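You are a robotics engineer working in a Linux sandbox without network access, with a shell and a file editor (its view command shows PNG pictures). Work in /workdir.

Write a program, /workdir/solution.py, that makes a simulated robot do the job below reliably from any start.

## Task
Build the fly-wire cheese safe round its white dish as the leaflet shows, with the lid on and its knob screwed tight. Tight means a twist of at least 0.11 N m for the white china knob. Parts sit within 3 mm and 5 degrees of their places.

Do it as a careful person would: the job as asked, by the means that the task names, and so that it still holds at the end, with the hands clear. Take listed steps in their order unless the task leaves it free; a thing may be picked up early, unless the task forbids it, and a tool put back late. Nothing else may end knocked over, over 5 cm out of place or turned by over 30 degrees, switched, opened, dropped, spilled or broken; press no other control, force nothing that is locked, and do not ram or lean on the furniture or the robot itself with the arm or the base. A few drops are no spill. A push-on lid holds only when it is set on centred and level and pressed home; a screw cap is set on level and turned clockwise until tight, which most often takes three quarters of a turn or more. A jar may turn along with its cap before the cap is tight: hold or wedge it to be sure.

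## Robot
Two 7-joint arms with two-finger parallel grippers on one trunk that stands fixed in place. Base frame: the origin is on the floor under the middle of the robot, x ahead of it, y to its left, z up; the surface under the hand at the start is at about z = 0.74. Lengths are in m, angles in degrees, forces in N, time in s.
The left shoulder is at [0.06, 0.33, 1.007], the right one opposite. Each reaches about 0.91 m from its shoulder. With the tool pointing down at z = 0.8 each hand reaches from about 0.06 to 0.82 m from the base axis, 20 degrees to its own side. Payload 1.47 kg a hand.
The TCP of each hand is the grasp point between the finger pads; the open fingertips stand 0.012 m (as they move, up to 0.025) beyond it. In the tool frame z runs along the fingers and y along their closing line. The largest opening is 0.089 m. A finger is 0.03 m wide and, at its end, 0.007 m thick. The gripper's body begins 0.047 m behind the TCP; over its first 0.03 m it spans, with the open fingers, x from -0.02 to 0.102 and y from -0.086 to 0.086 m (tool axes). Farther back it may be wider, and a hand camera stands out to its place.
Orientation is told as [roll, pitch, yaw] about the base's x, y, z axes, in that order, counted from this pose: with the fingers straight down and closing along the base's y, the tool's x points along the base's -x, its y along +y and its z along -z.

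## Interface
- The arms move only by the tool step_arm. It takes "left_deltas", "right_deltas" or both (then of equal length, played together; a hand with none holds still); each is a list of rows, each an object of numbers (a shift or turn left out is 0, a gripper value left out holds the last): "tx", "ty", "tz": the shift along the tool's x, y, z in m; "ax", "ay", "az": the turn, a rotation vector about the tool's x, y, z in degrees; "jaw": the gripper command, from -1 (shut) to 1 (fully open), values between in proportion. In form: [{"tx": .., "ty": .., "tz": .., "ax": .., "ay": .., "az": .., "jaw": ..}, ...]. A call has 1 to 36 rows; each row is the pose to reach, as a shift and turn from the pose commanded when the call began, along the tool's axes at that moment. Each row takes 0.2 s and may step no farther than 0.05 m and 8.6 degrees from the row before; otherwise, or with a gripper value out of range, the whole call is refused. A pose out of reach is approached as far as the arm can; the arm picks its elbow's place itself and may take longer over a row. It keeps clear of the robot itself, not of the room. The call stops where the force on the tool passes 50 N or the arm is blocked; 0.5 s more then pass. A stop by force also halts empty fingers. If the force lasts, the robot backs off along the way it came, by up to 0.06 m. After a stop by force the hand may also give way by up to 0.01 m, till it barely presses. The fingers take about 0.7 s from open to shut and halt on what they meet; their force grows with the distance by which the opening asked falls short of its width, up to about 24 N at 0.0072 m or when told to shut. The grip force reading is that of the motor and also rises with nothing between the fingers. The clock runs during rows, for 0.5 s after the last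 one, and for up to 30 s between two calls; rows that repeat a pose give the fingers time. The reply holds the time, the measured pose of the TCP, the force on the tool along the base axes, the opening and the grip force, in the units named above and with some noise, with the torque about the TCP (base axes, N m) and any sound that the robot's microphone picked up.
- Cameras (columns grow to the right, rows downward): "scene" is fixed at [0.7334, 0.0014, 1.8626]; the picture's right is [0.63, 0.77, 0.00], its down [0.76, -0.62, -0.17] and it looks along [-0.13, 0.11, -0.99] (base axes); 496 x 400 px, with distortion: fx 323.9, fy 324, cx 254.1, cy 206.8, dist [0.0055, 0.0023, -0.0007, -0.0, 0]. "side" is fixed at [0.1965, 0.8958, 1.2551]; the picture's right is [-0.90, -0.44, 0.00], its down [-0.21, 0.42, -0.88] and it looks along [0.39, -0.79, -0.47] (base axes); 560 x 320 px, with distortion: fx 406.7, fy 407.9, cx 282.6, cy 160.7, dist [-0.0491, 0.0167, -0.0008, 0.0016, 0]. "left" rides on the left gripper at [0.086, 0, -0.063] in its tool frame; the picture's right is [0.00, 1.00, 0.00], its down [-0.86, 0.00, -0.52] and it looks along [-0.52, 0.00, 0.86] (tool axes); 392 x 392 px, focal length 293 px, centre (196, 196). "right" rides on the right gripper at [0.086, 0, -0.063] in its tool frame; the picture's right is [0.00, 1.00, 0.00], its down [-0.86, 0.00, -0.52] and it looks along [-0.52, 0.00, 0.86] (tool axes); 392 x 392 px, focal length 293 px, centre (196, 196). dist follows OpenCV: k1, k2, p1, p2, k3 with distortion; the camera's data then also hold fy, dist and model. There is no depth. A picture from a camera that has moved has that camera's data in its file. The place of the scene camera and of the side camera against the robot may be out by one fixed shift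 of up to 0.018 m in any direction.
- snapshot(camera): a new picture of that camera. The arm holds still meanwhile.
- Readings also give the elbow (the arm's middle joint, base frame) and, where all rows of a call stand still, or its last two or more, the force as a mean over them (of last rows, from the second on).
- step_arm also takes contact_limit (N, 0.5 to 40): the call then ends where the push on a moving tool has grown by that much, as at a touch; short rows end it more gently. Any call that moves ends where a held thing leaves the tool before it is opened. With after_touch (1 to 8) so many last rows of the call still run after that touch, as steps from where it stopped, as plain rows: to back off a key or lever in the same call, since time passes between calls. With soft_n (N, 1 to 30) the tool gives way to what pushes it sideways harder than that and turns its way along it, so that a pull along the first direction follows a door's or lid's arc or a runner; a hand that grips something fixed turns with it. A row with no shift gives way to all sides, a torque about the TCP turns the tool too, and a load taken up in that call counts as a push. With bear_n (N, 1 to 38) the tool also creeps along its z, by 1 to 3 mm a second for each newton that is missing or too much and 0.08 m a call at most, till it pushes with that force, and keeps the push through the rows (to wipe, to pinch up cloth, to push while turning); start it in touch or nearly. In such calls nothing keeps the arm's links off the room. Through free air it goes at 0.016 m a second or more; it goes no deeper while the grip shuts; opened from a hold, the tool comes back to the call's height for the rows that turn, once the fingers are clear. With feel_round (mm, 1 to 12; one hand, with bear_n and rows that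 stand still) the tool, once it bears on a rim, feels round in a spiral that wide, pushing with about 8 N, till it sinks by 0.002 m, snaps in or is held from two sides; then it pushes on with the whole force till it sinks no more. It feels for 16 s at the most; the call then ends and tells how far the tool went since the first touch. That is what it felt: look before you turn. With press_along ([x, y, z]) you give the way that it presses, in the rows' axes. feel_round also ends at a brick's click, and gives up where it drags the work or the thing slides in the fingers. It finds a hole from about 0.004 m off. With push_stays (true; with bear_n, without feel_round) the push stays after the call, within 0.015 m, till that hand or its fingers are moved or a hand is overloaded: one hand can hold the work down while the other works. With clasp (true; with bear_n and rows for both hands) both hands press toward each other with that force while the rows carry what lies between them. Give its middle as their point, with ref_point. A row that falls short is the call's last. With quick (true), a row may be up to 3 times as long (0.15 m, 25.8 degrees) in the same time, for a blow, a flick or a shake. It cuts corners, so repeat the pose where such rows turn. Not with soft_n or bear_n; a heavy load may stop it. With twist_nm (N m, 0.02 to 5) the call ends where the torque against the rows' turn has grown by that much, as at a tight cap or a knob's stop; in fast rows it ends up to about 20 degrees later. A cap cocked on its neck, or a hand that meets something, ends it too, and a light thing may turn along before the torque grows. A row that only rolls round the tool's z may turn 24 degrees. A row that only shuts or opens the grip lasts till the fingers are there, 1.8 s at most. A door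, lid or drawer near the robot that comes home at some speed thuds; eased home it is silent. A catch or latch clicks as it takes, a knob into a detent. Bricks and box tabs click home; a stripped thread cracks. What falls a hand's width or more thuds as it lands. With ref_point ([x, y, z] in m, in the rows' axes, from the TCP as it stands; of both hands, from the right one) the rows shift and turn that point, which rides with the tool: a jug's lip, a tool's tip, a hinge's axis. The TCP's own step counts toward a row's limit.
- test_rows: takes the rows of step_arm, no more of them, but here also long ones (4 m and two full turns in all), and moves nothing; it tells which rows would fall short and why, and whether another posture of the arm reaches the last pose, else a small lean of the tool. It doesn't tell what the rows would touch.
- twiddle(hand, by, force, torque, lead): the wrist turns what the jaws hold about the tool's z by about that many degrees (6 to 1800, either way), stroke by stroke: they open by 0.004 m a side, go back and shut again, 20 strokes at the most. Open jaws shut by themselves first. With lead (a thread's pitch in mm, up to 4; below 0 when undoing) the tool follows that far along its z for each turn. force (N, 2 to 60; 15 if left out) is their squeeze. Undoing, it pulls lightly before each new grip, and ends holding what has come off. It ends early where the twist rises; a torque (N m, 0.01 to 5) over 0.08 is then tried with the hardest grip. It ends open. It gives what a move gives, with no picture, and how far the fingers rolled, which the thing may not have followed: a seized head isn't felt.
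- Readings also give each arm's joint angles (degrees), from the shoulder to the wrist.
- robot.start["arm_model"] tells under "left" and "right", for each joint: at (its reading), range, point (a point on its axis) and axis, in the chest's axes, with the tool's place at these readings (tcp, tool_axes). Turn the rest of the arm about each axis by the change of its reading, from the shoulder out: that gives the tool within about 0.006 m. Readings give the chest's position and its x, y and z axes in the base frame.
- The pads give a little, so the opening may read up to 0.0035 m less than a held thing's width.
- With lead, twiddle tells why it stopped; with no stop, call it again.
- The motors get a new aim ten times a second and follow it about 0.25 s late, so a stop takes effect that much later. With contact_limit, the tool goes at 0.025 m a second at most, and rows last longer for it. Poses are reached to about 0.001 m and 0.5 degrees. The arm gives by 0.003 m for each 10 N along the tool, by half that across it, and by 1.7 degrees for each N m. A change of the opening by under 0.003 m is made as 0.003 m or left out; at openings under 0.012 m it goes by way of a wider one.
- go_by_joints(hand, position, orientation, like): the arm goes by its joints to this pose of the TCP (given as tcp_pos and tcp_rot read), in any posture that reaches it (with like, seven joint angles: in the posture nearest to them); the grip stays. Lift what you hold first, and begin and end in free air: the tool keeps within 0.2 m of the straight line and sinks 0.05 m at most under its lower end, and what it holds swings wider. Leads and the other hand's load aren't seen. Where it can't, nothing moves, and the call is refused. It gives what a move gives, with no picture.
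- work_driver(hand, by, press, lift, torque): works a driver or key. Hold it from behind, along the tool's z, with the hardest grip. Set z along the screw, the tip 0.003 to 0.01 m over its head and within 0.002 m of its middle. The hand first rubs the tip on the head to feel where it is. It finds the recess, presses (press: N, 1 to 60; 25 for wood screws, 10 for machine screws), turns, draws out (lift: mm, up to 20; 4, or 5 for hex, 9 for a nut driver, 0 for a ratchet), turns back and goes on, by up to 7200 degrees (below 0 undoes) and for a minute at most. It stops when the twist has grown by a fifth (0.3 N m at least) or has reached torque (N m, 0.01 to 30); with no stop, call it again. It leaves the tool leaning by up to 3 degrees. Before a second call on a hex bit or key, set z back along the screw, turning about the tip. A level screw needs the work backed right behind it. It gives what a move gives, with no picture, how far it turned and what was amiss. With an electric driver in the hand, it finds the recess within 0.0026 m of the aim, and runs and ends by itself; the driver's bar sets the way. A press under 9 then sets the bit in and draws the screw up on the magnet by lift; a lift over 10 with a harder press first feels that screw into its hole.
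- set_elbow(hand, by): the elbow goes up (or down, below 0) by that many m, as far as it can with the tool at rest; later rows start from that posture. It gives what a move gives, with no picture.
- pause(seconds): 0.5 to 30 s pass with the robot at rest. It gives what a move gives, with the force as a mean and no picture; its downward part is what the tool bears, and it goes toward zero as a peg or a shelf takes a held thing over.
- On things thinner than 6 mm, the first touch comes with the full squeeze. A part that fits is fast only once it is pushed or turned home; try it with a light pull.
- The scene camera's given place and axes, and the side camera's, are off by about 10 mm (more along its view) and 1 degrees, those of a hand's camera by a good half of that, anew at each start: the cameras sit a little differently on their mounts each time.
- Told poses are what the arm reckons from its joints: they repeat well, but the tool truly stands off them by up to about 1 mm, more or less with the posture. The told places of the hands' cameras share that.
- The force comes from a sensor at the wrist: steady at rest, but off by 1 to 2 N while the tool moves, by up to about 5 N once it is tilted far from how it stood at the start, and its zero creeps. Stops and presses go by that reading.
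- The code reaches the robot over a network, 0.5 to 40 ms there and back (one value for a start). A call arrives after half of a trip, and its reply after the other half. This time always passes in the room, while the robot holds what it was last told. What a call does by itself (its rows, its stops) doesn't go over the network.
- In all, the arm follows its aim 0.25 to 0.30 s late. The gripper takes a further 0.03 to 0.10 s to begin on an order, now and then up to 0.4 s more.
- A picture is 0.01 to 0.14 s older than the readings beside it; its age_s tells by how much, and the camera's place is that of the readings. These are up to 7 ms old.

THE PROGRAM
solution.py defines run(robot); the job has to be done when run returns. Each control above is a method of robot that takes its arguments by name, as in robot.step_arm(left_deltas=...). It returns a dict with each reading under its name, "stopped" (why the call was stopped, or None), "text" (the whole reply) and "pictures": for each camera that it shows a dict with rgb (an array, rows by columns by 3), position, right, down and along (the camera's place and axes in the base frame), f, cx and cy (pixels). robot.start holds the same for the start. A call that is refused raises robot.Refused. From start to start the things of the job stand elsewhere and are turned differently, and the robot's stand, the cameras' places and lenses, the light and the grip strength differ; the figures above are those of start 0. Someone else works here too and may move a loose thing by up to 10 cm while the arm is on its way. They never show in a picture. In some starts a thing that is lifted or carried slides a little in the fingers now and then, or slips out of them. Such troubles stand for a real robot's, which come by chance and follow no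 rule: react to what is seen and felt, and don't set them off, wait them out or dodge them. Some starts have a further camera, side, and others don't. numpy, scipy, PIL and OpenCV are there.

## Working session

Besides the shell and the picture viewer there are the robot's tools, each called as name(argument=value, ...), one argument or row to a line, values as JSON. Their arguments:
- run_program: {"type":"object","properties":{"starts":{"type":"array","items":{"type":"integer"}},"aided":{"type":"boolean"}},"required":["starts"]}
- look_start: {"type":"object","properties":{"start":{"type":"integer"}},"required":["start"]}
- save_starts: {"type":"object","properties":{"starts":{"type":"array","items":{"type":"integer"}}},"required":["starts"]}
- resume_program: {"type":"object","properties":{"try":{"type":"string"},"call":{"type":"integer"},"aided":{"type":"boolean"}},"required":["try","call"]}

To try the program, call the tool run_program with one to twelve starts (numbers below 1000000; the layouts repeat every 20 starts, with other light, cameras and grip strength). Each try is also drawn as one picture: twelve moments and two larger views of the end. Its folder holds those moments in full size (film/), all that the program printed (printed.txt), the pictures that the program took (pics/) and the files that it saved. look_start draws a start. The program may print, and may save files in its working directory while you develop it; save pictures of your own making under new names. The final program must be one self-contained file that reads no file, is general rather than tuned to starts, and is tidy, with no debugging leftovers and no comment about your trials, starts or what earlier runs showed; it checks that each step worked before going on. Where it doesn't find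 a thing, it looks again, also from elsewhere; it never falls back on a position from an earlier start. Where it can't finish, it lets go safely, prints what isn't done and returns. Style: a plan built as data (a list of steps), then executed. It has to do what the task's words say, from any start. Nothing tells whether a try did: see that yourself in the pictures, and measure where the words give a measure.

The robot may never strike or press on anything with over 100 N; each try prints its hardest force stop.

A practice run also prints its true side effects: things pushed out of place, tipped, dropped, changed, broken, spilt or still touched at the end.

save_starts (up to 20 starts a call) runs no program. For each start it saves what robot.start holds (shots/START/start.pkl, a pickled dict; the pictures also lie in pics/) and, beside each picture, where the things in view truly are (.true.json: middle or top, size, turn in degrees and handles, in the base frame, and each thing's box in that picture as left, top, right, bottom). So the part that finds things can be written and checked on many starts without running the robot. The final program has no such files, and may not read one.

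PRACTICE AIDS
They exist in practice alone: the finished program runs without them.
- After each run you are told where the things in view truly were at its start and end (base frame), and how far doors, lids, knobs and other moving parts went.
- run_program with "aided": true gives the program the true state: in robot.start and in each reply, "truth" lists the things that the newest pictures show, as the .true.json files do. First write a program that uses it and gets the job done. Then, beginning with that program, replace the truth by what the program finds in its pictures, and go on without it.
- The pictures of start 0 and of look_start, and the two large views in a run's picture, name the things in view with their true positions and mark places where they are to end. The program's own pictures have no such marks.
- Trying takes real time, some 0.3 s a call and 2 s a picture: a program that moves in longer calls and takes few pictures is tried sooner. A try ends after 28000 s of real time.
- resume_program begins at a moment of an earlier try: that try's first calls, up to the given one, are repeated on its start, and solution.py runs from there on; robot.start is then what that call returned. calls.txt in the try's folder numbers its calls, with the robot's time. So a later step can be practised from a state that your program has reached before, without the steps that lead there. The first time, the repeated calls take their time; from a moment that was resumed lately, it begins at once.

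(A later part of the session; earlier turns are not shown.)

View /workdir/pics/a.png

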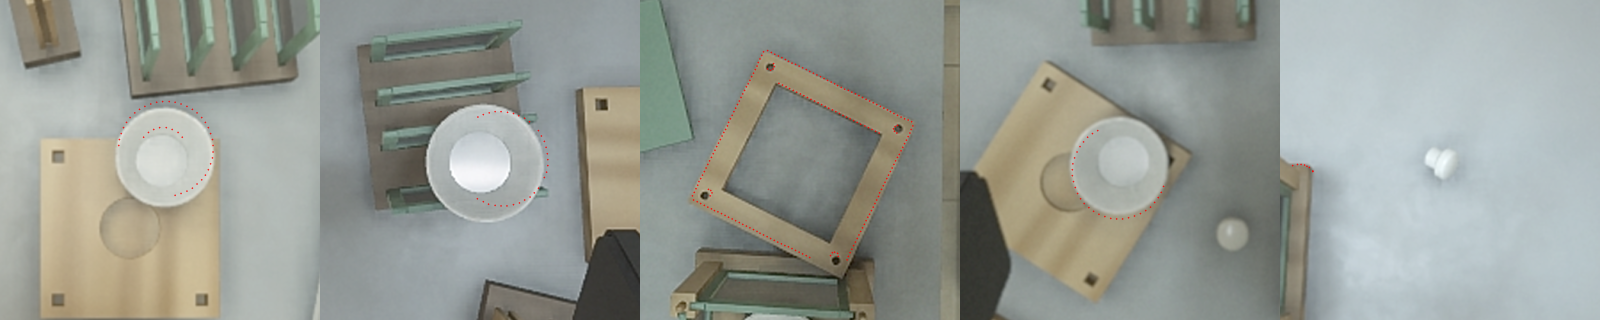

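```bash
cd /workdir; wc -l src/*.py solution.py; diff -r src src_ctx9b && echo same; cat src/60_scene.py
```

```text
    68 src/00_head.py
   200 src/10_shapes.py
   165 src/20_vision.py
    97 src/30_search.py
   121 src/40_geometry.py
    75 src/50_arm.py
    53 src/55_parts.py
   171 src/60_scene.py
   186 src/70_planning.py
   325 src/80_skills.py
   175 src/90_plan.py
  1650 solution.py
  3286 total
same
# --------------------------------------------------------------------------------- what is known

class Thing:
    """A thing and its pose on what holds it: another thing, an arm or, with None, the table."""

    def __init__(self, kind, holder=None, local=None):
        self.kind, self.shape, self.holder, self.local = kind, SHAPES[kind], holder, local
        self.rack, self.seat = holder, None

    @property
    def place(self):
        return self.local if self.holder is None else self.holder.place @ self.local

    def put(self, holder, place):
        self.holder, self.local = holder, place if holder is None else inverse(holder.place) @ place

    def chain(self):
        """This thing and what bears it, down to an arm or None."""
        return [self] + (self.holder.chain() if isinstance(self.holder, Thing) else [self.holder])

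    @property
    def root(self):
        return self.chain()[-2]


def pairs(things, origin=np.eye(4)):
    return [(thing.shape, inverse(origin) @ thing.place) for thing in things]


# What stands on the table, in the order of the search, and the turn after which it looks the same.
KIT = {"base": 90, "frame": 90, "lid": 90, "panel_rack": 180, "post_rack": 180, "leaflet": 36, "dish": 0, "knob": 0}
ON_TABLE = np.array([0.003, 0.003, 0, 1.5, 0, 0])
IN_SEAT = np.array([0.001, 0.001, 0.0015, 1, 1, 1])


class Scene:
    """The arms, the things and the wall, as far as they are known."""

    def __init__(self, robot):
        self.arms = [Arm(robot, side) for side in ("left", "right")]
        self.things = [Thing(kind) for kind in KIT]
        for kind, slots in SLOTS.items():
            self.things += [Thing(kind, self.one(kind + "_rack"), slot) for slot in slots]
        self.table, self.wall, self.homes, self.calibrated = None, -1.0, {}, False

    def all(self, kind):
        return [thing for thing in self.things if thing.kind == kind]

    def one(self, kind):
        return self.all(kind)[0]

    def group(self, holder):
        """A thing with all that it bears, or all that an arm holds."""
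        return [thing for thing in self.things if holder in thing.chain()]

    def standing(self, without=()):
        return [thing for thing in self.group(None) if thing.root.local is not None and thing not in without]

    def other(self, arm):
        return self.arms[1 - self.arms.index(arm)]

    def room(self):
        """The table and the wall beside it, with the switch on the wall."""
        room = Shape("table").block(0.5, 1.0, TABLE - 0.5, TABLE - 0.003, x=0.7)
        room.block(1.5, 0.2, 0, 2, y=self.wall - 0.2).block(1.5, 0.2, 1.08, 1.22, y=self.wall - 0.185)
        return [(room, np.eye(4))]

    def obstacles(self, arm, without=(), more=()):
        other, body = self.other(arm), Shape("white")
        middles, radii = arm_balls(other.side, other.parking, hand_balls(WIDEST))
        for (x, y, z), radius in zip(middles[0][radii > 0.02], radii[radii > 0.02]):
            body.block(radius, radius, z - radius, z + radius, x, y)
        return Obstacles(pairs(self.standing(without)) + self.room() + [(body, np.eye(4)), *more])

    def riders(self, arm):
        """Balls that fill the hand and what it holds, even if that slides down a little, in the tool's frame."""
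        balls = [hand_balls(arm.opening)]
        for (shape, place), sag in product(pairs(self.group(arm), arm.place), (0, 0.01)):
            points = carry(place @ pose(z=-sag), shape.skeleton())
            balls.append(np.c_[points, np.zeros(len(points))])
        return np.concatenate(balls)

    def gaps(self, arm, postures):
        """The least gap between an arm with its load and all else, for rows of joint angles."""
        return self.obstacles(arm).gaps(*arm_balls(arm.side, postures, self.riders(arm)))

    def look(self, arm):
        return Picture(arm.snapshot(), arm, self.group(arm))

    def cover(self, pictures, without):
        return {picture: pairs(self.standing(without)) + picture.hand(without) for picture in pictures}

    def measure(self, pictures, thing, doubt, pivot=None, search=True, by=None):
        """Fits a thing by moving it about `pivot` (in its holder's frame); it is judged `by` all that it bears."""
        judged, doubt = by or self.group(thing), np.asarray(doubt, float)
        pivot, rest = (thing.local, np.eye(4)) if pivot is None else (pivot, inverse(pivot) @ thing.local)

        def layout(x):
            move = np.zeros(6)
            move[doubt > 0] = x
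            thing.local = pivot @ pose(*move) @ rest
            return [(picture, picture.camera, *pair) for pair in pairs(judged) for picture in pictures]

        fit = Fit(layout, doubt[doubt > 0], self.cover(pictures, judged), search)
        layout(fit.x)
        return fit

    def confirm(self, pictures, thing, doubt, pivot=None, by=None, widths=(0, 1, 3), drops=(), sure=0.55):
        """Measures a thing, near its pose, more widely and lower by `drops`; if it is not there, it keeps its pose."""
        start, best, found = thing.local, 0.0, None
        for width, drop in [(width, 0.0) for width in widths] + [(1, drop) for drop in drops]:
            if best < 0.95:
                thing.local = start @ pose(z=-drop)
                fit = self.measure(pictures, thing, max(width, 1) * np.asarray(doubt), pivot, width > 0, by)
                better = fit.count > 12 and fit.support > best + 0.015 * width + 2 * drop
                if better and (fit.support > sure + 0.015 * width or (width < 2 and fit.nearness > 0.65)):
                    best, found = fit.support, thing.local
        thing.local = start if found is None else found
        return found is not None

    def stands(self, pictures, thing):
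        """Measures a thing on the table in the pictures of the nearer arm, or else in those of the other."""
        arms = sorted(self.arms, key=lambda arm: np.linalg.norm(SHOULDERS[arm.side] - thing.place[:3, 3]))
        return any(self.confirm([p for p in pictures if p.arm is arm], thing, ON_TABLE) for arm in arms)

    def search(self, pictures, roughly=False):
        """Measures all that stands on the table, and finds what is not where it was; tells what is missing."""
        roots = [thing for thing in self.things if thing.holder is None]
        lost = [root for root in roots if root.local is None or not self.stands(pictures, root)]
        overview = Overview(pictures, pairs(thing for thing in self.standing() if thing.root not in lost))
        if self.table is None:
            self.table = GRID[overview.table].min(0)[:2], GRID[overview.table].max(0)[:2]
            self.wall = self.table[0][1] - 0.012
        missing = []
        for root in lost:
            before, half = root.local, KIT.get(root.kind, 360) / 2
            root.local = np.eye(4)
            yaws = np.arange(-half, half + 1, 3 if root.kind == "leaflet" else 6)
            yaws += 0 if before is None else yaw_of(before)
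            for _, root.local in overview.candidates(pairs(self.group(root)), yaws):
                if roughly or root.kind == "leaflet" or self.stands(pictures, root):
                    overview.leave_out(pairs(self.group(root)))
                    if before is not None and apart(before, root.local)[0] > 0.02:
                        self.homes[root] = root.local
                    break
            else:
                root.local = before
                if any(thing.kind in HANDLING for thing in self.group(root)):
                    missing.append(root.kind)
        return missing

    def calibrate(self, pictures, things=()):
        """Finds a camera's place on its tool from its pictures of the fingers and of flat things on the table."""
        arm, best = pictures[0].arm, None
        starts = [MOUNT @ pose(*shift) for shift in product((0, -0.006, 0.006), (0, -0.006, 0.006), (0, -0.008, 0.008))]
        doubt = [0.001, 0.001, 0.001] if things else [0.003, 0.003, 0.005]
        for start in [arm.mount] * 3 if things else starts:
            def layout(x):
                moved = [(thing.shape, thing.place @ pose(dx, dy, 0, yaw))
                         for thing, (dx, dy, yaw) in zip(things, x[6:].reshape(-1, 3))]
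                return [(picture, picture.tool @ start @ pose(*x[:6]), *pair)
                        for picture in pictures for pair in moved + [(picture.fingers, picture.tool)]]

            fit = Fit(layout, doubt + [0.4] * 3 + [0.003, 0.003, 2] * len(things), self.cover(pictures, things))
            if best is None or fit.merit > best.merit:
                best, arm.mount = fit, start @ pose(*fit.x[:6])
            if best.support > 0.85:
                return
            doubt = [2 * entry for entry in doubt] if things else doubt
        if best.support < 0.7:
            raise Trouble(f"the {arm.side} camera's pictures do not fit")
```

```bash
cd /workdir; cat src/20_vision.py src/30_search.py
```

```text
# ------------------------------------------------------------------------------------- pictures

class Picture:
    """A picture from the camera of an arm, with the things that the arm carried in it."""

    def __init__(self, data, arm, load=()):
        self.rgb, self.arm, self.tool = np.asarray(data["rgb"]), arm, arm.place
        self.focal, self.centre = data["f"], np.array([data["cx"], data["cy"]]) - 0.5
        self.fingers, self.load = finger_shape(arm.opening), {thing: thing.place for thing in load}
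        colours = cv2.cvtColor(self.rgb.astype(np.float32), cv2.COLOR_RGB2YCrCb) * np.float32([1, 2, 2])
        self.colours = cv2.GaussianBlur(colours, (0, 0), 0.7)
        steps = np.linalg.norm(self.colours[1:] - self.colours[:-1], axis=2)
        self.grain = max(1.0, float(np.median(steps)))

    @property
    def camera(self):
        return self.tool @ self.arm.mount

    def hand(self, without=()):
        """The fingers and their load, as (shape, pose) pairs."""
        return [(self.fingers, self.tool)] + [(t.shape, place) for t, place in self.load.items() if t not in without]

    def pixels(self, seen):
        """Where points given in the camera's frame show."""
        return seen[..., :2] / np.maximum(seen[..., 2:], 1e-3) * self.focal + self.centre

    def project(self, points):
        return self.pixels(carry(inverse(self.camera), points))

    def inside(self, pixels, border=2):
        return ((pixels > border) & (pixels < np.array(self.rgb.shape[1::-1]) - 1 - border)).all(-1)

    def edges(self, pixels, normals, reach):
        """Across lines, at half pixels out to `reach`: where the colour's steps lie, and how steep they are."""
        offsets = np.arange(-reach - 1, reach + 1.25, 0.5)
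        line = pixels[:, None] + normals[:, None] * offsets[:, None]
        along = (normals[:, ::-1] * (-1, 1))[:, None]
        runs = sum(sample(self.colours, line + k * along, cv2.INTER_CUBIC) for k in (-1.2, 0, 1.2)) / 3
        steep = np.linalg.norm(runs[:, 2:] - runs[:, :-2], axis=2) / self.grain
        left, middle, right = steep[:, :-2], steep[:, 1:-1], steep[:, 2:]
        exact = np.clip(0.25 * (left - right) / np.minimum(left - 2 * middle + right, -1e-6), -0.5, 0.5)
        return offsets[2:-2] + exact, middle * (middle >= right) * (middle > left)


def clearness(steep):
    return np.clip((steep - 1.3) / 2, 0, 1)


def sample(image, pixels, way=cv2.INTER_LINEAR):
    pixels = np.clip(pixels, -1e4, 1e4).astype(np.float32)
    return cv2.remap(image, pixels[..., 0], pixels[..., 1], way, borderMode=cv2.BORDER_REPLICATE)


def hidden(points, eye, things):
    """Which points lie behind the blocks of (shape, pose) pairs."""
    covered = np.zeros(len(points), bool)
    for shape, place in things:
        back = inverse(place)
        start = carry(back, points)
        way = carry(back, eye) - start
        way = np.where(np.abs(way) < 1e-9, 1e-9, way)[:, None]
        middle, half = shape.blocks[:, 0] - start[:, None], shape.blocks[:, 1] - 0.0006
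        a, b = (middle - half) / way, (middle + half) / way
        enter, leave = np.minimum(a, b).max(2), np.maximum(a, b).min(2)
        covered |= ((leave > np.maximum(enter, 0)) & (enter < 1)).any(1)
    return covered


class Fit:
    """Fits shapes to the edges in pictures.

    `layout(x)` gives a (picture, camera, shape, pose) row for each sight, and `doubt` tells how far
    each entry of x may be from zero. `cover` tells, for each picture, what else may hide something.
    """

    def __init__(self, layout, doubt, cover, search=True):
        self.layout, self.doubt, self.cover = layout, np.array(doubt, float), cover
        self.x = np.zeros(len(self.doubt))
        self.support, self.count = 0.0, 0
        for width in (1.0, 0.35) if search else ():
            self.scan(width)
        for reach in (3.0, 2.0, 1.5, 1.5):
            self.refine(reach)

    @property
    def merit(self):
        """By how many points the lines on edges outweigh those that are not."""
        return (self.support - 0.6) * self.count

    @property
    def nearness(self):
        """The share of the lines that have an edge within about a millimetre."""
        near = []
        for (picture, pixels, normals, _), (_, camera, _, place) in zip(self.lines(), self.layout(self.x)):
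            if len(pixels):
                offsets, steep = picture.edges(pixels, normals, 4)
                leeway = 0.8 + 0.001 * picture.focal / apart(camera, place)[0]
                near.extend((clearness(steep) * (np.abs(offsets) < leeway)).max(1))
        return np.mean(near)

    def lines(self):
        """The lines in view: picture, pixels, normals and how far each entry of x moves them."""
        rows = self.layout(self.x)
        steps = [self.layout(self.x + step) for step in np.diag(self.doubt * 1e-3)]
        for i, (picture, camera, shape, place) in enumerate(rows):
            points, ways = shape.outline(carry(inverse(place), camera[:3, 3]), picture.focal)
            things = [(s, p) for other, _, s, p in rows if other is picture] + self.cover[picture]
            if shape is not picture.fingers:
                things = [(s, p) for s, p in things if not (shape.hollow and s is shape)]
                shown = ~hidden(carry(place, points), camera[:3, 3], things)
                points, ways = points[shown], ways[shown]
            seen = inverse(camera) @ place
            shown = picture.inside(picture.pixels(carry(seen, points)), 3)
            points, ways = points[shown], ways[shown]
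            pixels = picture.pixels(carry(seen, points))
            normals = unit(picture.pixels(carry(seen, points + 1e-4 * ways)) - pixels)[:, ::-1] * (-1, 1)
            moved = [picture.pixels(carry(inverse(step[i][1]) @ step[i][3], points)) for step in steps]
            yield picture, pixels, normals, np.array([((m - pixels) * normals).sum(1) for m in moved]).T * 1e3

    def scan(self, width):
        """Tries many values of x at once and keeps the one that lays most lines on edges."""
        lines = [line for line in self.lines() if len(line[1])]
        if not lines:
            return
        slopes = np.concatenate([line[3] for line in lines]).astype(np.float32)
        reach = int(np.clip(2.5 * width * np.percentile(np.linalg.norm(slopes, axis=1), 90), 3, 60))
        steep = np.concatenate([picture.edges(pixels, normals, reach)[1] for picture, pixels, normals, _ in lines])
        pick = np.arange(0, len(steep), 1 + len(steep) // 400)
        marks = np.pad(clearness(steep[pick]) * (0.7 + 0.3 * steep[pick] / (steep[pick] + 6)), ((0, 0), (8, 8)))
        index = np.arange(marks.shape[1])
        random, now = np.random.default_rng(0), self.x / self.doubt
        best = np.zeros((1, len(now)))
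        for size, blur in ((1.0, 0.06), (0.4, 0.035), (0.15, 0.02), (0.05, 0.01), (0.02, 0.005)):
            tries = random.normal(size=(4000, len(now))) * size * width + best[random.integers(len(best), size=4000)]
            tries = np.concatenate([best, tries]).astype(np.float32)
            bell = np.exp(-0.5 * ((index - index[:, None]) / max(1.2, 2 * blur * reach)) ** 2)
            near = np.minimum(marks @ bell, 1).astype(np.float32)
            at = np.clip(np.rint(2 * (tries @ slopes[pick].T + reach) + 8), 0, len(index) - 1).astype(int)
            score = near[np.arange(len(pick)), at].mean(1) - 0.003 * ((tries + now) ** 2).sum(1)
            best = tries[np.argsort(-score)[:40]]
        self.x = self.x + best[0] * self.doubt

    def refine(self, reach):
        """Moves the lines onto the nearest edges, by robust least squares."""
        slopes, misses, found = [], [], []
        for picture, pixels, normals, slope in self.lines():
            if len(pixels):
                offsets, steep = picture.edges(pixels, normals, reach)
                at = np.arange(len(pixels)), (np.sqrt(steep) * np.exp(-(offsets / (reach + 0.5)) ** 2)).argmax(1)
                misses.append(offsets[at])
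                found.append(clearness(steep[at]))
                slopes.append(slope)
        if not slopes:
            return
        slopes, misses, found = map(np.concatenate, (slopes, misses, found))
        now, step = self.x / self.doubt, np.zeros(len(self.x))
        for _ in range(6):
            weights = 2 * found / (1 + ((misses - slopes @ step) / (0.25 * reach)) ** 2)
            normal = slopes.T @ (weights[:, None] * slopes) + np.eye(len(step))
            step = np.linalg.solve(normal, slopes.T @ (weights * misses) - now)
        self.x = self.x + step * self.doubt
        good = found * (np.abs(misses - slopes @ step) < 0.8)
        self.support, self.count = good.mean(), len(good)
# ---------------------------------------------------------------------------- finding by colour

CELL = 0.004
GRID = np.array([[(x, y, TABLE) for y in np.arange(-0.76, 0.76, CELL)] for x in np.arange(0.15, 1.15, CELL)])
# Warmth, greenness and brightness against the table's, and how much each of them varies.
COLOURS = {"oak": ((0.42, 0.04, 0.0), (0.12, 0.06, 0.35)), "green": ((-0.06, 0.16, -0.1), (0.12, 0.06, 0.4)),
           "brown": ((0.23, 0.0, -0.4), (0.11, 0.05, 0.18)), "white": ((0.05, 0.0, 0.25), (0.06, 0.04, 0.12)),
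           "paper": ((0.09, 0.0, 0.25), (0.05, 0.03, 0.15)), "table": ((0.0, 0.0, 0.0), (0.05, 0.03, 0.3))}


def tints(picture):
    """The warmth, greenness and brightness of each pixel against those of the table round it."""
    red, green, blue = np.moveaxis(np.log(cv2.GaussianBlur(picture.rgb.astype(np.float32), (0, 0), 0.8) + 6), -1, 0)
    tint = np.stack([red - blue, green - (red + blue) / 2, (red + green + blue) / 3], -1)
    plain = tint[tint[..., 2] > np.percentile(tint[..., 2], 90) - 0.6]
    plain = plain[plain[:, 1] < np.percentile(plain[:, 1], 75)]
    tint -= np.median(plain[plain[:, 0] < np.percentile(plain[:, 0], 40)], axis=0)
    bare = (np.abs(tint) < (0.03, 0.03, 0.5)).all(-1).astype(np.float32)
    tint[..., 2] -= cv2.GaussianBlur(bare * tint[..., 2], (0, 0), 25) / (cv2.GaussianBlur(bare, (0, 0), 25) + 0.02)
    return tint


def uncovered(picture, things):
    """Which pixels show none of the (shape, pose) pairs."""
    mask = np.ones(picture.rgb.shape[:2], np.float32)
    for shape, place in list(things) + picture.hand():
        for corners in picture.project(shape.corners(place)):
            cv2.fillConvexPoly(mask, cv2.convexHull(np.clip(corners, -2000, 2000).astype(np.int32)), 0)
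    return cv2.erode(mask, np.ones((5, 5)))


class Overview:
    """Maps of the table's colours from pictures taken high above it, without the things that are known."""

    def __init__(self, pictures, known=()):
        self.views = [(picture, tints(picture), uncovered(picture, known)) for picture in pictures]
        self.table = np.ones(GRID.shape[:2], bool)
        bare = self.likeness("table") - 0.25
        for axis in (0, 1, 0):
            sums = np.r_[0, np.cumsum((bare * self.table.any(1 - axis, keepdims=True)).sum(axis))]
            end = np.argmax(sums - np.minimum.accumulate(sums))
            run = (np.arange(len(sums) - 1) >= sums[:end + 1].argmin()) & (np.arange(len(sums) - 1) < end)
            self.table = self.table.any(1 - axis, keepdims=True) & np.expand_dims(run, axis)

    def leave_out(self, things):
        self.views = [(picture, tint, mask * uncovered(picture, things)) for picture, tint, mask in self.views]

    def likeness(self, colour, height=0.0):
        """How well each cell, taken at a height over the table, matches a colour; 0 where it was not seen."""
        middle, width = map(np.float32, COLOURS[colour])
        total, weight = 0.0, 0.05
        for picture, tint, mask in self.views:
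            pixels = picture.project(GRID + height * UP)
            seen = sample(mask, pixels) * picture.inside(pixels)
            total = total + seen * sample(np.exp(-0.5 * (((tint - middle) / width) ** 2).sum(-1)), pixels)
            weight = weight + seen
        return (total / weight).astype(np.float32)

    def candidates(self, things, yaws, count=3):
        """The best (score, pose) pairs for a group of (shape, pose) pairs that stands on the table."""
        maps, best, best_yaw = {}, np.full(GRID.shape[:2], -1.0), np.zeros(GRID.shape[:2])
        for yaw in yaws:
            score = 0
            for layer, kernel in stencils([(shape, pose(yaw=yaw) @ place) for shape, place in things]).items():
                if layer not in maps:
                    maps[layer] = self.likeness(*layer)
                score = score + cv2.filter2D(maps[layer], -1, kernel, borderType=cv2.BORDER_CONSTANT)
            best_yaw[score > best] = yaw
            best = np.maximum(best, score)
        found, best = [], np.where(self.table, best, -1)
        for _ in range(count):
            at = np.unravel_index(best.argmax(), best.shape)
            found.append((best[at], pose(*GRID[at], best_yaw[at])))
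            best[np.linalg.norm(GRID - GRID[at], axis=2) < 0.03] = -1
        return found


def stencils(things):
    """For each colour and height in a group's top view, a filter that weighs its patch against the brim round it."""
    tops = sorted(((corners[:, 2].max(), shape.colour, corners[:, :2]) for shape, place in things
                   for corners in shape.corners(place)), key=lambda top: top[0])
    half = int(max(np.abs(outline).max() for _, _, outline in tops) / CELL) + 5
    layers, labels = [], np.full((2 * half + 1, 2 * half + 1), -1, np.int32)
    for height, colour, outline in tops:
        layer = colour, round(height / 0.015) * 0.015
        layers += [layer] * (layer not in layers)
        hull = cv2.convexHull(np.rint((outline[:, ::-1] / CELL + half) * 16).astype(np.int32))
        cv2.fillConvexPoly(labels, hull, layers.index(layer), shift=4)
    filters, total = {}, 0.0
    for i, layer in enumerate(layers):
        patch = labels == i
        alike = np.isin(labels, [j for j, other in enumerate(layers) if other[0] == layer[0]])
        brim = cv2.dilate(patch.astype(np.uint8), np.ones((9, 9))) * ~alike
        if brim.any() and layer[1] < 0.2:
            weight = min(patch.sum(), brim.sum())
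            filters[layer], total = (patch / patch.sum() - brim / brim.sum()) * weight, total + weight
    return {layer: np.float32(kernel / total) for layer, kernel in filters.items()}
```

```bash
cd /workdir; cat src/80_skills.py
```

```text
# ---------------------------------------------------------------------------------------- skills

def drive(scene, arm, joints):
    """Takes an arm to a posture by a clear way, and minds what it holds."""
    if np.abs(arm.joints - joints).max() > 1:
        for posture in route(scene, arm, joints):
            arm.swing(posture)
            check_hold(scene, arm)
            if arm.stopped:
                raise Trouble(f"the {arm.side} arm was stopped on its way")


def park(scene, arm):
    """Takes an arm to where it waits, with the wrist turned so that a load is clear."""
    postures = arm.parking + np.outer((0, 70, -70, 140, -140), np.eye(7)[6])
    drive(scene, arm, postures[np.argmax(np.minimum(scene.gaps(arm, postures), 0.04))])


def travel(scene, arm, tool):
    """Takes an arm to a pose of its tool, with the other arm out of the way."""
    joints, spare = solve(arm.side, tool)
    if spare[0] < 0:
        raise Trouble(f"a place is out of the {arm.side} arm's reach")
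    park(scene, scene.other(arm))
    if apart(arm.place, tool)[0] < 0.012 and np.abs(arm.joints - joints[0]).max() < 15:
        arm.slide(tool)
    else:
        drive(scene, arm, joints[0])


def held(scene, arm):
    return next((thing for thing in scene.things if thing.holder is arm), None)


def lose(thing):
    """Notes that a part has fallen; it is to be looked for on the table."""
    thing.seat = None
    thing.put(None, pose(*thing.place[:2, 3], TABLE, yaw_of(thing.place)))


def check_hold(scene, arm):
    thing = held(scene, arm)
    if thing and arm.opening < HANDLING[thing.kind].width - 0.004:
        lose(thing)
        raise Trouble(f"the {thing.kind} has slipped out of the fingers")


def survey_pictures(scene, arm, shift=(0.0, 0.0)):
    out, pictures = np.sign(SHOULDERS[arm.side][1]), []
    if not held(scene, arm):
        arm.jaws(WIDEST)
    for x, y, heading, slant in ((0.6, 0.28, 0, -5), (0.55, 0.05, -90, 0), (0.55, 0.27, 90, 0)):
        view = view_pose(MOUNT, (x + shift[0], (y + shift[1]) * out, TABLE), 0.55, heading * out, slant)
        if scene.gaps(arm, solve(arm.side, view)[0])[0] > 0.01:
            travel(scene, arm, view)
            pictures.append(scene.look(arm))
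    return pictures


def survey(scene):
    """Looks over the table with both hands, again from elsewhere if need be, till all things are found."""
    for shift in ((0.0, 0.0), (-0.1, -0.03), (-0.02, 0.05)):
        views = [survey_pictures(scene, arm, shift) for arm in scene.arms]
        if not scene.calibrated:
            for pictures in views:
                scene.calibrate(pictures)
            scene.search(sum(views, []), roughly=True)
            for pictures in views:
                scene.calibrate(pictures, [scene.one(kind) for kind in ("base", "frame", "lid")])
            scene.calibrated = True
            turn_parking_outward(scene)
        missing = scene.search(sum(views, []))
        if not missing:
            scene.homes = {thing: thing.local for thing in scene.things if thing.holder is None} | scene.homes
            return
    raise Trouble("not found: " + ", ".join(missing))


def turn_parking_outward(scene):
    """Has each arm wait as far to its own side as the wall lets it."""
    for arm in scene.arms:
        postures = np.array([(heading, *PARKING[1:]) for heading in range(-30, 1, 5)], float)
        gaps = Obstacles(scene.room()).gaps(*arm_balls(arm.side, postures, hand_balls(WIDEST)))
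        arm.parking = postures[np.argmax(np.minimum(gaps, 0.05))]


def observe(scene, arm, thing):
    """Looks at a thing and measures it with all that it stands together with."""
    picture = scene.look(arm)
    if not scene.confirm([picture], thing.root, ON_TABLE):
        raise Trouble(f"the {thing.root.kind} is not where it was")
    return picture


def find_grooves(pictures, post):
    """Turns a post's pose by quarter turns till its grooves lie where the pictures are dark."""
    scores = np.zeros(4)
    for picture, i in product(pictures, range(4)):
        side = post.place @ pose(0, 0, POST_LENGTH, QUARTERS[i])
        facing = unit(carry(inverse(side), picture.camera[:3, 3])[:2])[0]
        spots = [(0.01, -0.007), (0.01, -0.003)] if facing > 0.7 else [(0.007, 0), (0.008, 0)]
        points = carry(side, [[(x, y, z) for x, z in spots] for y in (-0.007, 0, 0.007)])
        light = np.log(picture.rgb.astype(np.float32).mean(2) + 3)
        left, middle, right = sample(light, picture.project(points)).mean(1)
        scores[i] += (facing > -0.7) * ((left + right) / 2 - middle - 0.3)
    post.local = post.local @ pose(yaw=QUARTERS[np.argmax(scores + np.roll(scores, -1))])


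def take(scene, thing, chooser):
    """Grips a thing as `chooser` proposes, once a close look has shown it to be where it is expected."""
    how, pictures = HANDLING[thing.kind], []
    for _ in range(5):
        cost, arm, grip = chooser()
        if not np.isfinite(cost):
            raise Trouble(f"no grip was found for the {thing.kind}")
        expected = thing.place
        arm.jaws(how.opening)
        travel(scene, arm, expected @ grip @ pose(z=-VIEW_BACK))
        pictures.append(observe(scene, arm, thing))
        if thing.kind == "post":
            find_grooves(pictures, thing)
        if np.less(apart(expected, thing.place), (0.005, 4)).all():
            break
    else:
        raise Trouble(f"the {thing.kind} keeps showing elsewhere")
    tool = thing.place @ grip
    arm.slide(tool @ pose(z=-0.04))
    if arm.slide(tool, 0.004, contact_limit=8):
        arm.jaws(0)
        if abs(arm.opening - how.width) < 0.003:
            return arm, grip
        arm.jaws(how.opening)
    arm.slide(tool @ pose(z=-VIEW_BACK))
    raise Trouble(f"the {thing.kind} was not gripped")


def pick_up(scene, thing, goals, upright=False):
    arm, grip = take(scene, thing, lambda: choose(scene, thing, goals(), upright))
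    miss = inverse(arm.place) @ thing.place @ grip
    thing.holder, thing.local = arm, pose(miss[0, 3], 0, miss[2, 3], pitch=pitch_of(miss)) @ inverse(grip)
    arm.slide(shifted(arm.aim, LIFT * UP), 0.006)
    check_hold(scene, arm)
    taken = thing.place
    measure_in_hand(scene, scene.look(arm), thing)
    slid = taken[2, 3] - thing.place[2, 3]
    if slid > 0.009 and not thing.rack:
        raise Trouble(f"the {thing.kind} has slid to the fingertips")
    if slid > 0.004:
        arm.slide(shifted(arm.aim, slid * UP), 0.006)


def let_go(arm, thing, holder, place):
    arm.jaws(HANDLING[thing.kind].opening)
    thing.put(holder, place)
    arm.slide(arm.aim @ pose(z=-VIEW_BACK), 0.01)


def measure_in_hand(scene, picture, thing):
    """Measures how far a part has slid and swung in the fingers; tells whether it was seen."""
    how = HANDLING[thing.kind]
    pinch = pose(z=how.depth, pitch=pitch_of(-thing.local))
    drops = np.arange(0.006, 0.031 if thing.rack else 0.019, 0.006)
    return scene.confirm([picture], thing, how.slack, pinch, drops=drops, sure=0.4)


def find_toe(picture, panel):
    """Swings a held panel's pose till its near lower corner lies where its green ends in the picture."""
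    end = np.sign(panel.local[0, 0]) * PANEL_HALF
    hinge, angles = pose(0.85 * end, 0, PANEL_HEIGHT), np.sign(end) * np.arange(6, -6, -0.05)
    swings = np.array([hinge @ pose(pitch=angle) @ inverse(hinge) for angle in angles])
    toes = np.array([(end, y, BEVEL, 1) for y in (-0.001, 0, 0.001)]) @ (panel.place @ swings).transpose(0, 2, 1)
    pixels = picture.project(toes[..., :3])
    colours = sample(picture.rgb.astype(np.float32), pixels, cv2.INTER_CUBIC).mean(1).clip(0) + 3
    tint = np.log(colours / colours[:, 1:2]) * (1, 0, 0.6)
    unlike = np.linalg.norm(tint - np.median(tint[:20], axis=0), axis=1)
    if unlike.max() > 0.11:
        border = np.argmax(unlike > unlike[np.argmax(unlike > 0.11):][:14].max() / 2)
        rise = np.gradient(sample(picture.colours, pixels, cv2.INTER_CUBIC)[..., 0].mean(1))
        rise *= np.exp(-((np.arange(len(rise)) - border - 2) / 7) ** 2)
        panel.local = panel.local @ swings[rise.argmax() if rise.max() > 0.55 * picture.grain else border]


def line_up(scene, thing, guides, close):
    """Measures, in one picture, a held part and the things that it meets first on the way into its seat."""
    arm, root = thing.holder, guides[0].root
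    check_hold(scene, arm)
    picture = scene.look(arm)
    if not (close or scene.confirm([picture], root, ON_TABLE) or scene.confirm([picture], root, ON_TABLE, by=guides)):
        raise Trouble(f"the {root.kind} is not where it was")
    if not measure_in_hand(scene, picture, thing):
        raise Trouble(f"the {thing.kind} is not seen as it should lie in the fingers")
    if thing.kind == "panel":
        find_toe(picture, thing)
    scene.confirm([picture], root, [0.001, 0.001, 0, 0, 0, 0], by=guides, widths=(0, 1))


def lower(arm, thing, goal, entry):
    """Lowers a held thing till it rests or catches; tells how far above the goal that is."""
    def height():
        return thing.place[2, 3] - goal[2, 3]

    free = arm.torque
    for end, step, limit in ((max(entry - 0.01, -0.008), 0.002, 3), (-0.008, 0.004, 5)):
        for _ in range(3):
            before = height()
            arrived = arm.slide(shifted(arm.aim, (end - before) * UP), step, contact_limit=limit)
            if thing.kind == "panel" and abs((arm.torque - free) @ arm.place[:3, 1]) > 0.16:
                return height()
            if arrived:
                break
            if height() < 0.002 or before - height() < 0.0007:
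                return height()
    return height()


def insert(scene, thing, holder, seats, entry):
    """Brings a held part over the easiest of some seats, lines it up by sight, lowers it home and lets go."""
    arm = thing.holder
    costs = seat_costs(scene, arm, thing, holder.place @ seats, thing.local[None], entry)[:, 0]
    if not np.isfinite(costs.min()):
        raise Trouble(f"the {thing.kind}'s seat is out of reach with this grip")
    local, home, guides = seats[costs.argmin()], min(entry / 2, 0.007), [holder]
    if holder.kind == "base" and thing.kind in ("panel", "frame"):
        guides = [post for post in scene.all("post") if np.linalg.norm((post.local - local)[:2, 3]) < 0.11]

    def over(height):
        return shifted(holder.place @ local, (entry + height) * UP) @ inverse(thing.local)

    for _ in range(4):
        travel(scene, arm, lookout(scene, thing, over(HOVER), guides))
        line_up(scene, thing, guides, close=False)
        for _ in range(3):
            arm.slide(over(0.02), 0.015)
            arm.slide(over(0.005), 0.005, contact_limit=5)
            line_up(scene, thing, guides, close=True)
            if np.less(apart(thing.place, over(0.005) @ thing.local), (0.0025, 1.5)).all():
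                break
            arm.slide(shifted(arm.aim, 0.012 * UP))
        arm.slide(over(0.003))
        above = lower(arm, thing, holder.place @ local, entry)
        if above > home and thing.kind in ("post", "frame", "knob"):
            arm.bear(8, feel_round=3)
            above = thing.place[2, 3] - (holder.place @ local)[2, 3]
        if above < home:
            return let_go(arm, thing, holder, holder.place @ local)
        arm.slide(shifted(arm.aim, (entry + HOVER - above) * UP), 0.006)
    raise Trouble(f"the {thing.kind} does not go into its seat")


def looks_at(scene, arm, thing):
    """Pictures of a thing: from where the arm is, and then from two other sides."""
    yield scene.look(arm)
    middle, headings = thing.shape.corners(thing.place).mean((0, 1)), np.arange(0, 360, 30)
    views = np.array([view_pose(arm.mount, middle, 0.24, heading, 35) for heading in headings])
    costs = effort(arm, [views], arm.opening, scene.obstacles(arm))
    for _ in range(2):
        if np.isfinite(costs.min()):
            travel(scene, arm, views[costs.argmin()])
            yield scene.look(arm)
            costs[np.cos(np.radians(headings - headings[costs.argmin()])) > 0.6] = np.inf


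def check_seated(scene, arm, thing):
    """Measures a part that has just been let go; it has to lie at its seat."""
    local, found = thing.local, None
    for picture in looks_at(scene, arm, thing):
        if scene.confirm([picture], thing.root, ON_TABLE) and scene.confirm([picture], thing, IN_SEAT):
            found, thing.local = thing.local, local
            if np.less(apart(found, local), (0.003, 4)).all():
                if thing.kind in ("dish", "frame", "lid"):
                    thing.local = pose(*found[:2, 3], local[2, 3], yaw_of(found))
                return
    if found is None:
        lose(thing)
        raise Trouble(f"the {thing.kind} is not in its seat")
    thing.local = found
    raise Trouble(f"the {thing.kind} does not lie as it should")


def set_down(scene, thing, spots):
    """Sets a held part on the table at the first of these spots that its arm can serve."""
    arm, foot = thing.holder, thing.shape.corners(np.eye(4))[..., 2].min()
    for spot in spots:
        goals = np.array([spot @ pose(z=-foot, yaw=yaw) for yaw in QUARTERS])
        costs = seat_costs(scene, arm, thing, goals, thing.local[None], 0.0)[:, 0]
        if np.isfinite(costs.min()):
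            goal = goals[costs.argmin()]
            travel(scene, arm, shifted(goal, HOVER * UP) @ inverse(thing.local))
            measure_in_hand(scene, scene.look(arm), thing)
            arm.slide(shifted(goal, 0.015 * UP) @ inverse(thing.local))
            if lower(arm, thing, goal, 0.0) > 0.008:
                arm.slide(shifted(arm.aim, LIFT * UP), 0.006)
                raise Trouble(f"something is in the way under the {thing.kind}")
            return let_go(arm, thing, None, goal)
    raise Trouble(f"no free spot was found for the {thing.kind}")


def put_back(scene, thing):
    """Puts a held part into a free slot of its rack, or else on the table near where it first lay."""
    if thing.rack:
        taken = [other.local for other in scene.all(thing.kind) if other.holder is thing.rack]
        slots = [slot for slot in SLOTS[thing.kind] if all(apart(slot, other)[0] > 0.01 for other in taken)]
        seats = np.array([slot @ pose(yaw=yaw) for slot in slots for yaw in (0, 180)])
        insert(scene, thing, thing.rack, seats, RACK_ENTRY)
    else:
        set_down(scene, thing, free_spots(scene, thing, scene.homes[thing]))


def shove(scene, handle, place):
    """Slides what `handle` stands in, or is, to another place on the table."""
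    root = handle.root
    arm, _ = take(scene, handle, lambda: shove_grip(scene, handle, place))
    offset = inverse(root.place) @ arm.aim
    if handle is root:
        arm.slide(shifted(arm.aim, 0.003 * UP), 0.002)
    arm.slide(shifted(place, 0.003 * UP * (handle is root)) @ offset, 0.006, 2.0, contact_limit=20)
    root.local = pose(*(arm.place @ inverse(offset))[:2, 3], TABLE, yaw_of(arm.place @ inverse(offset)))
    if handle is root:
        arm.slide(shifted(arm.aim, -0.003 * UP), 0.002)
    let_go(arm, handle, handle.holder, handle.place)
    observe(scene, arm, root)


def shove_grip(scene, handle, place):
    return choose(scene, handle, [place @ inverse(handle.root.place) @ handle.place], upright=True, sliding=True)
```

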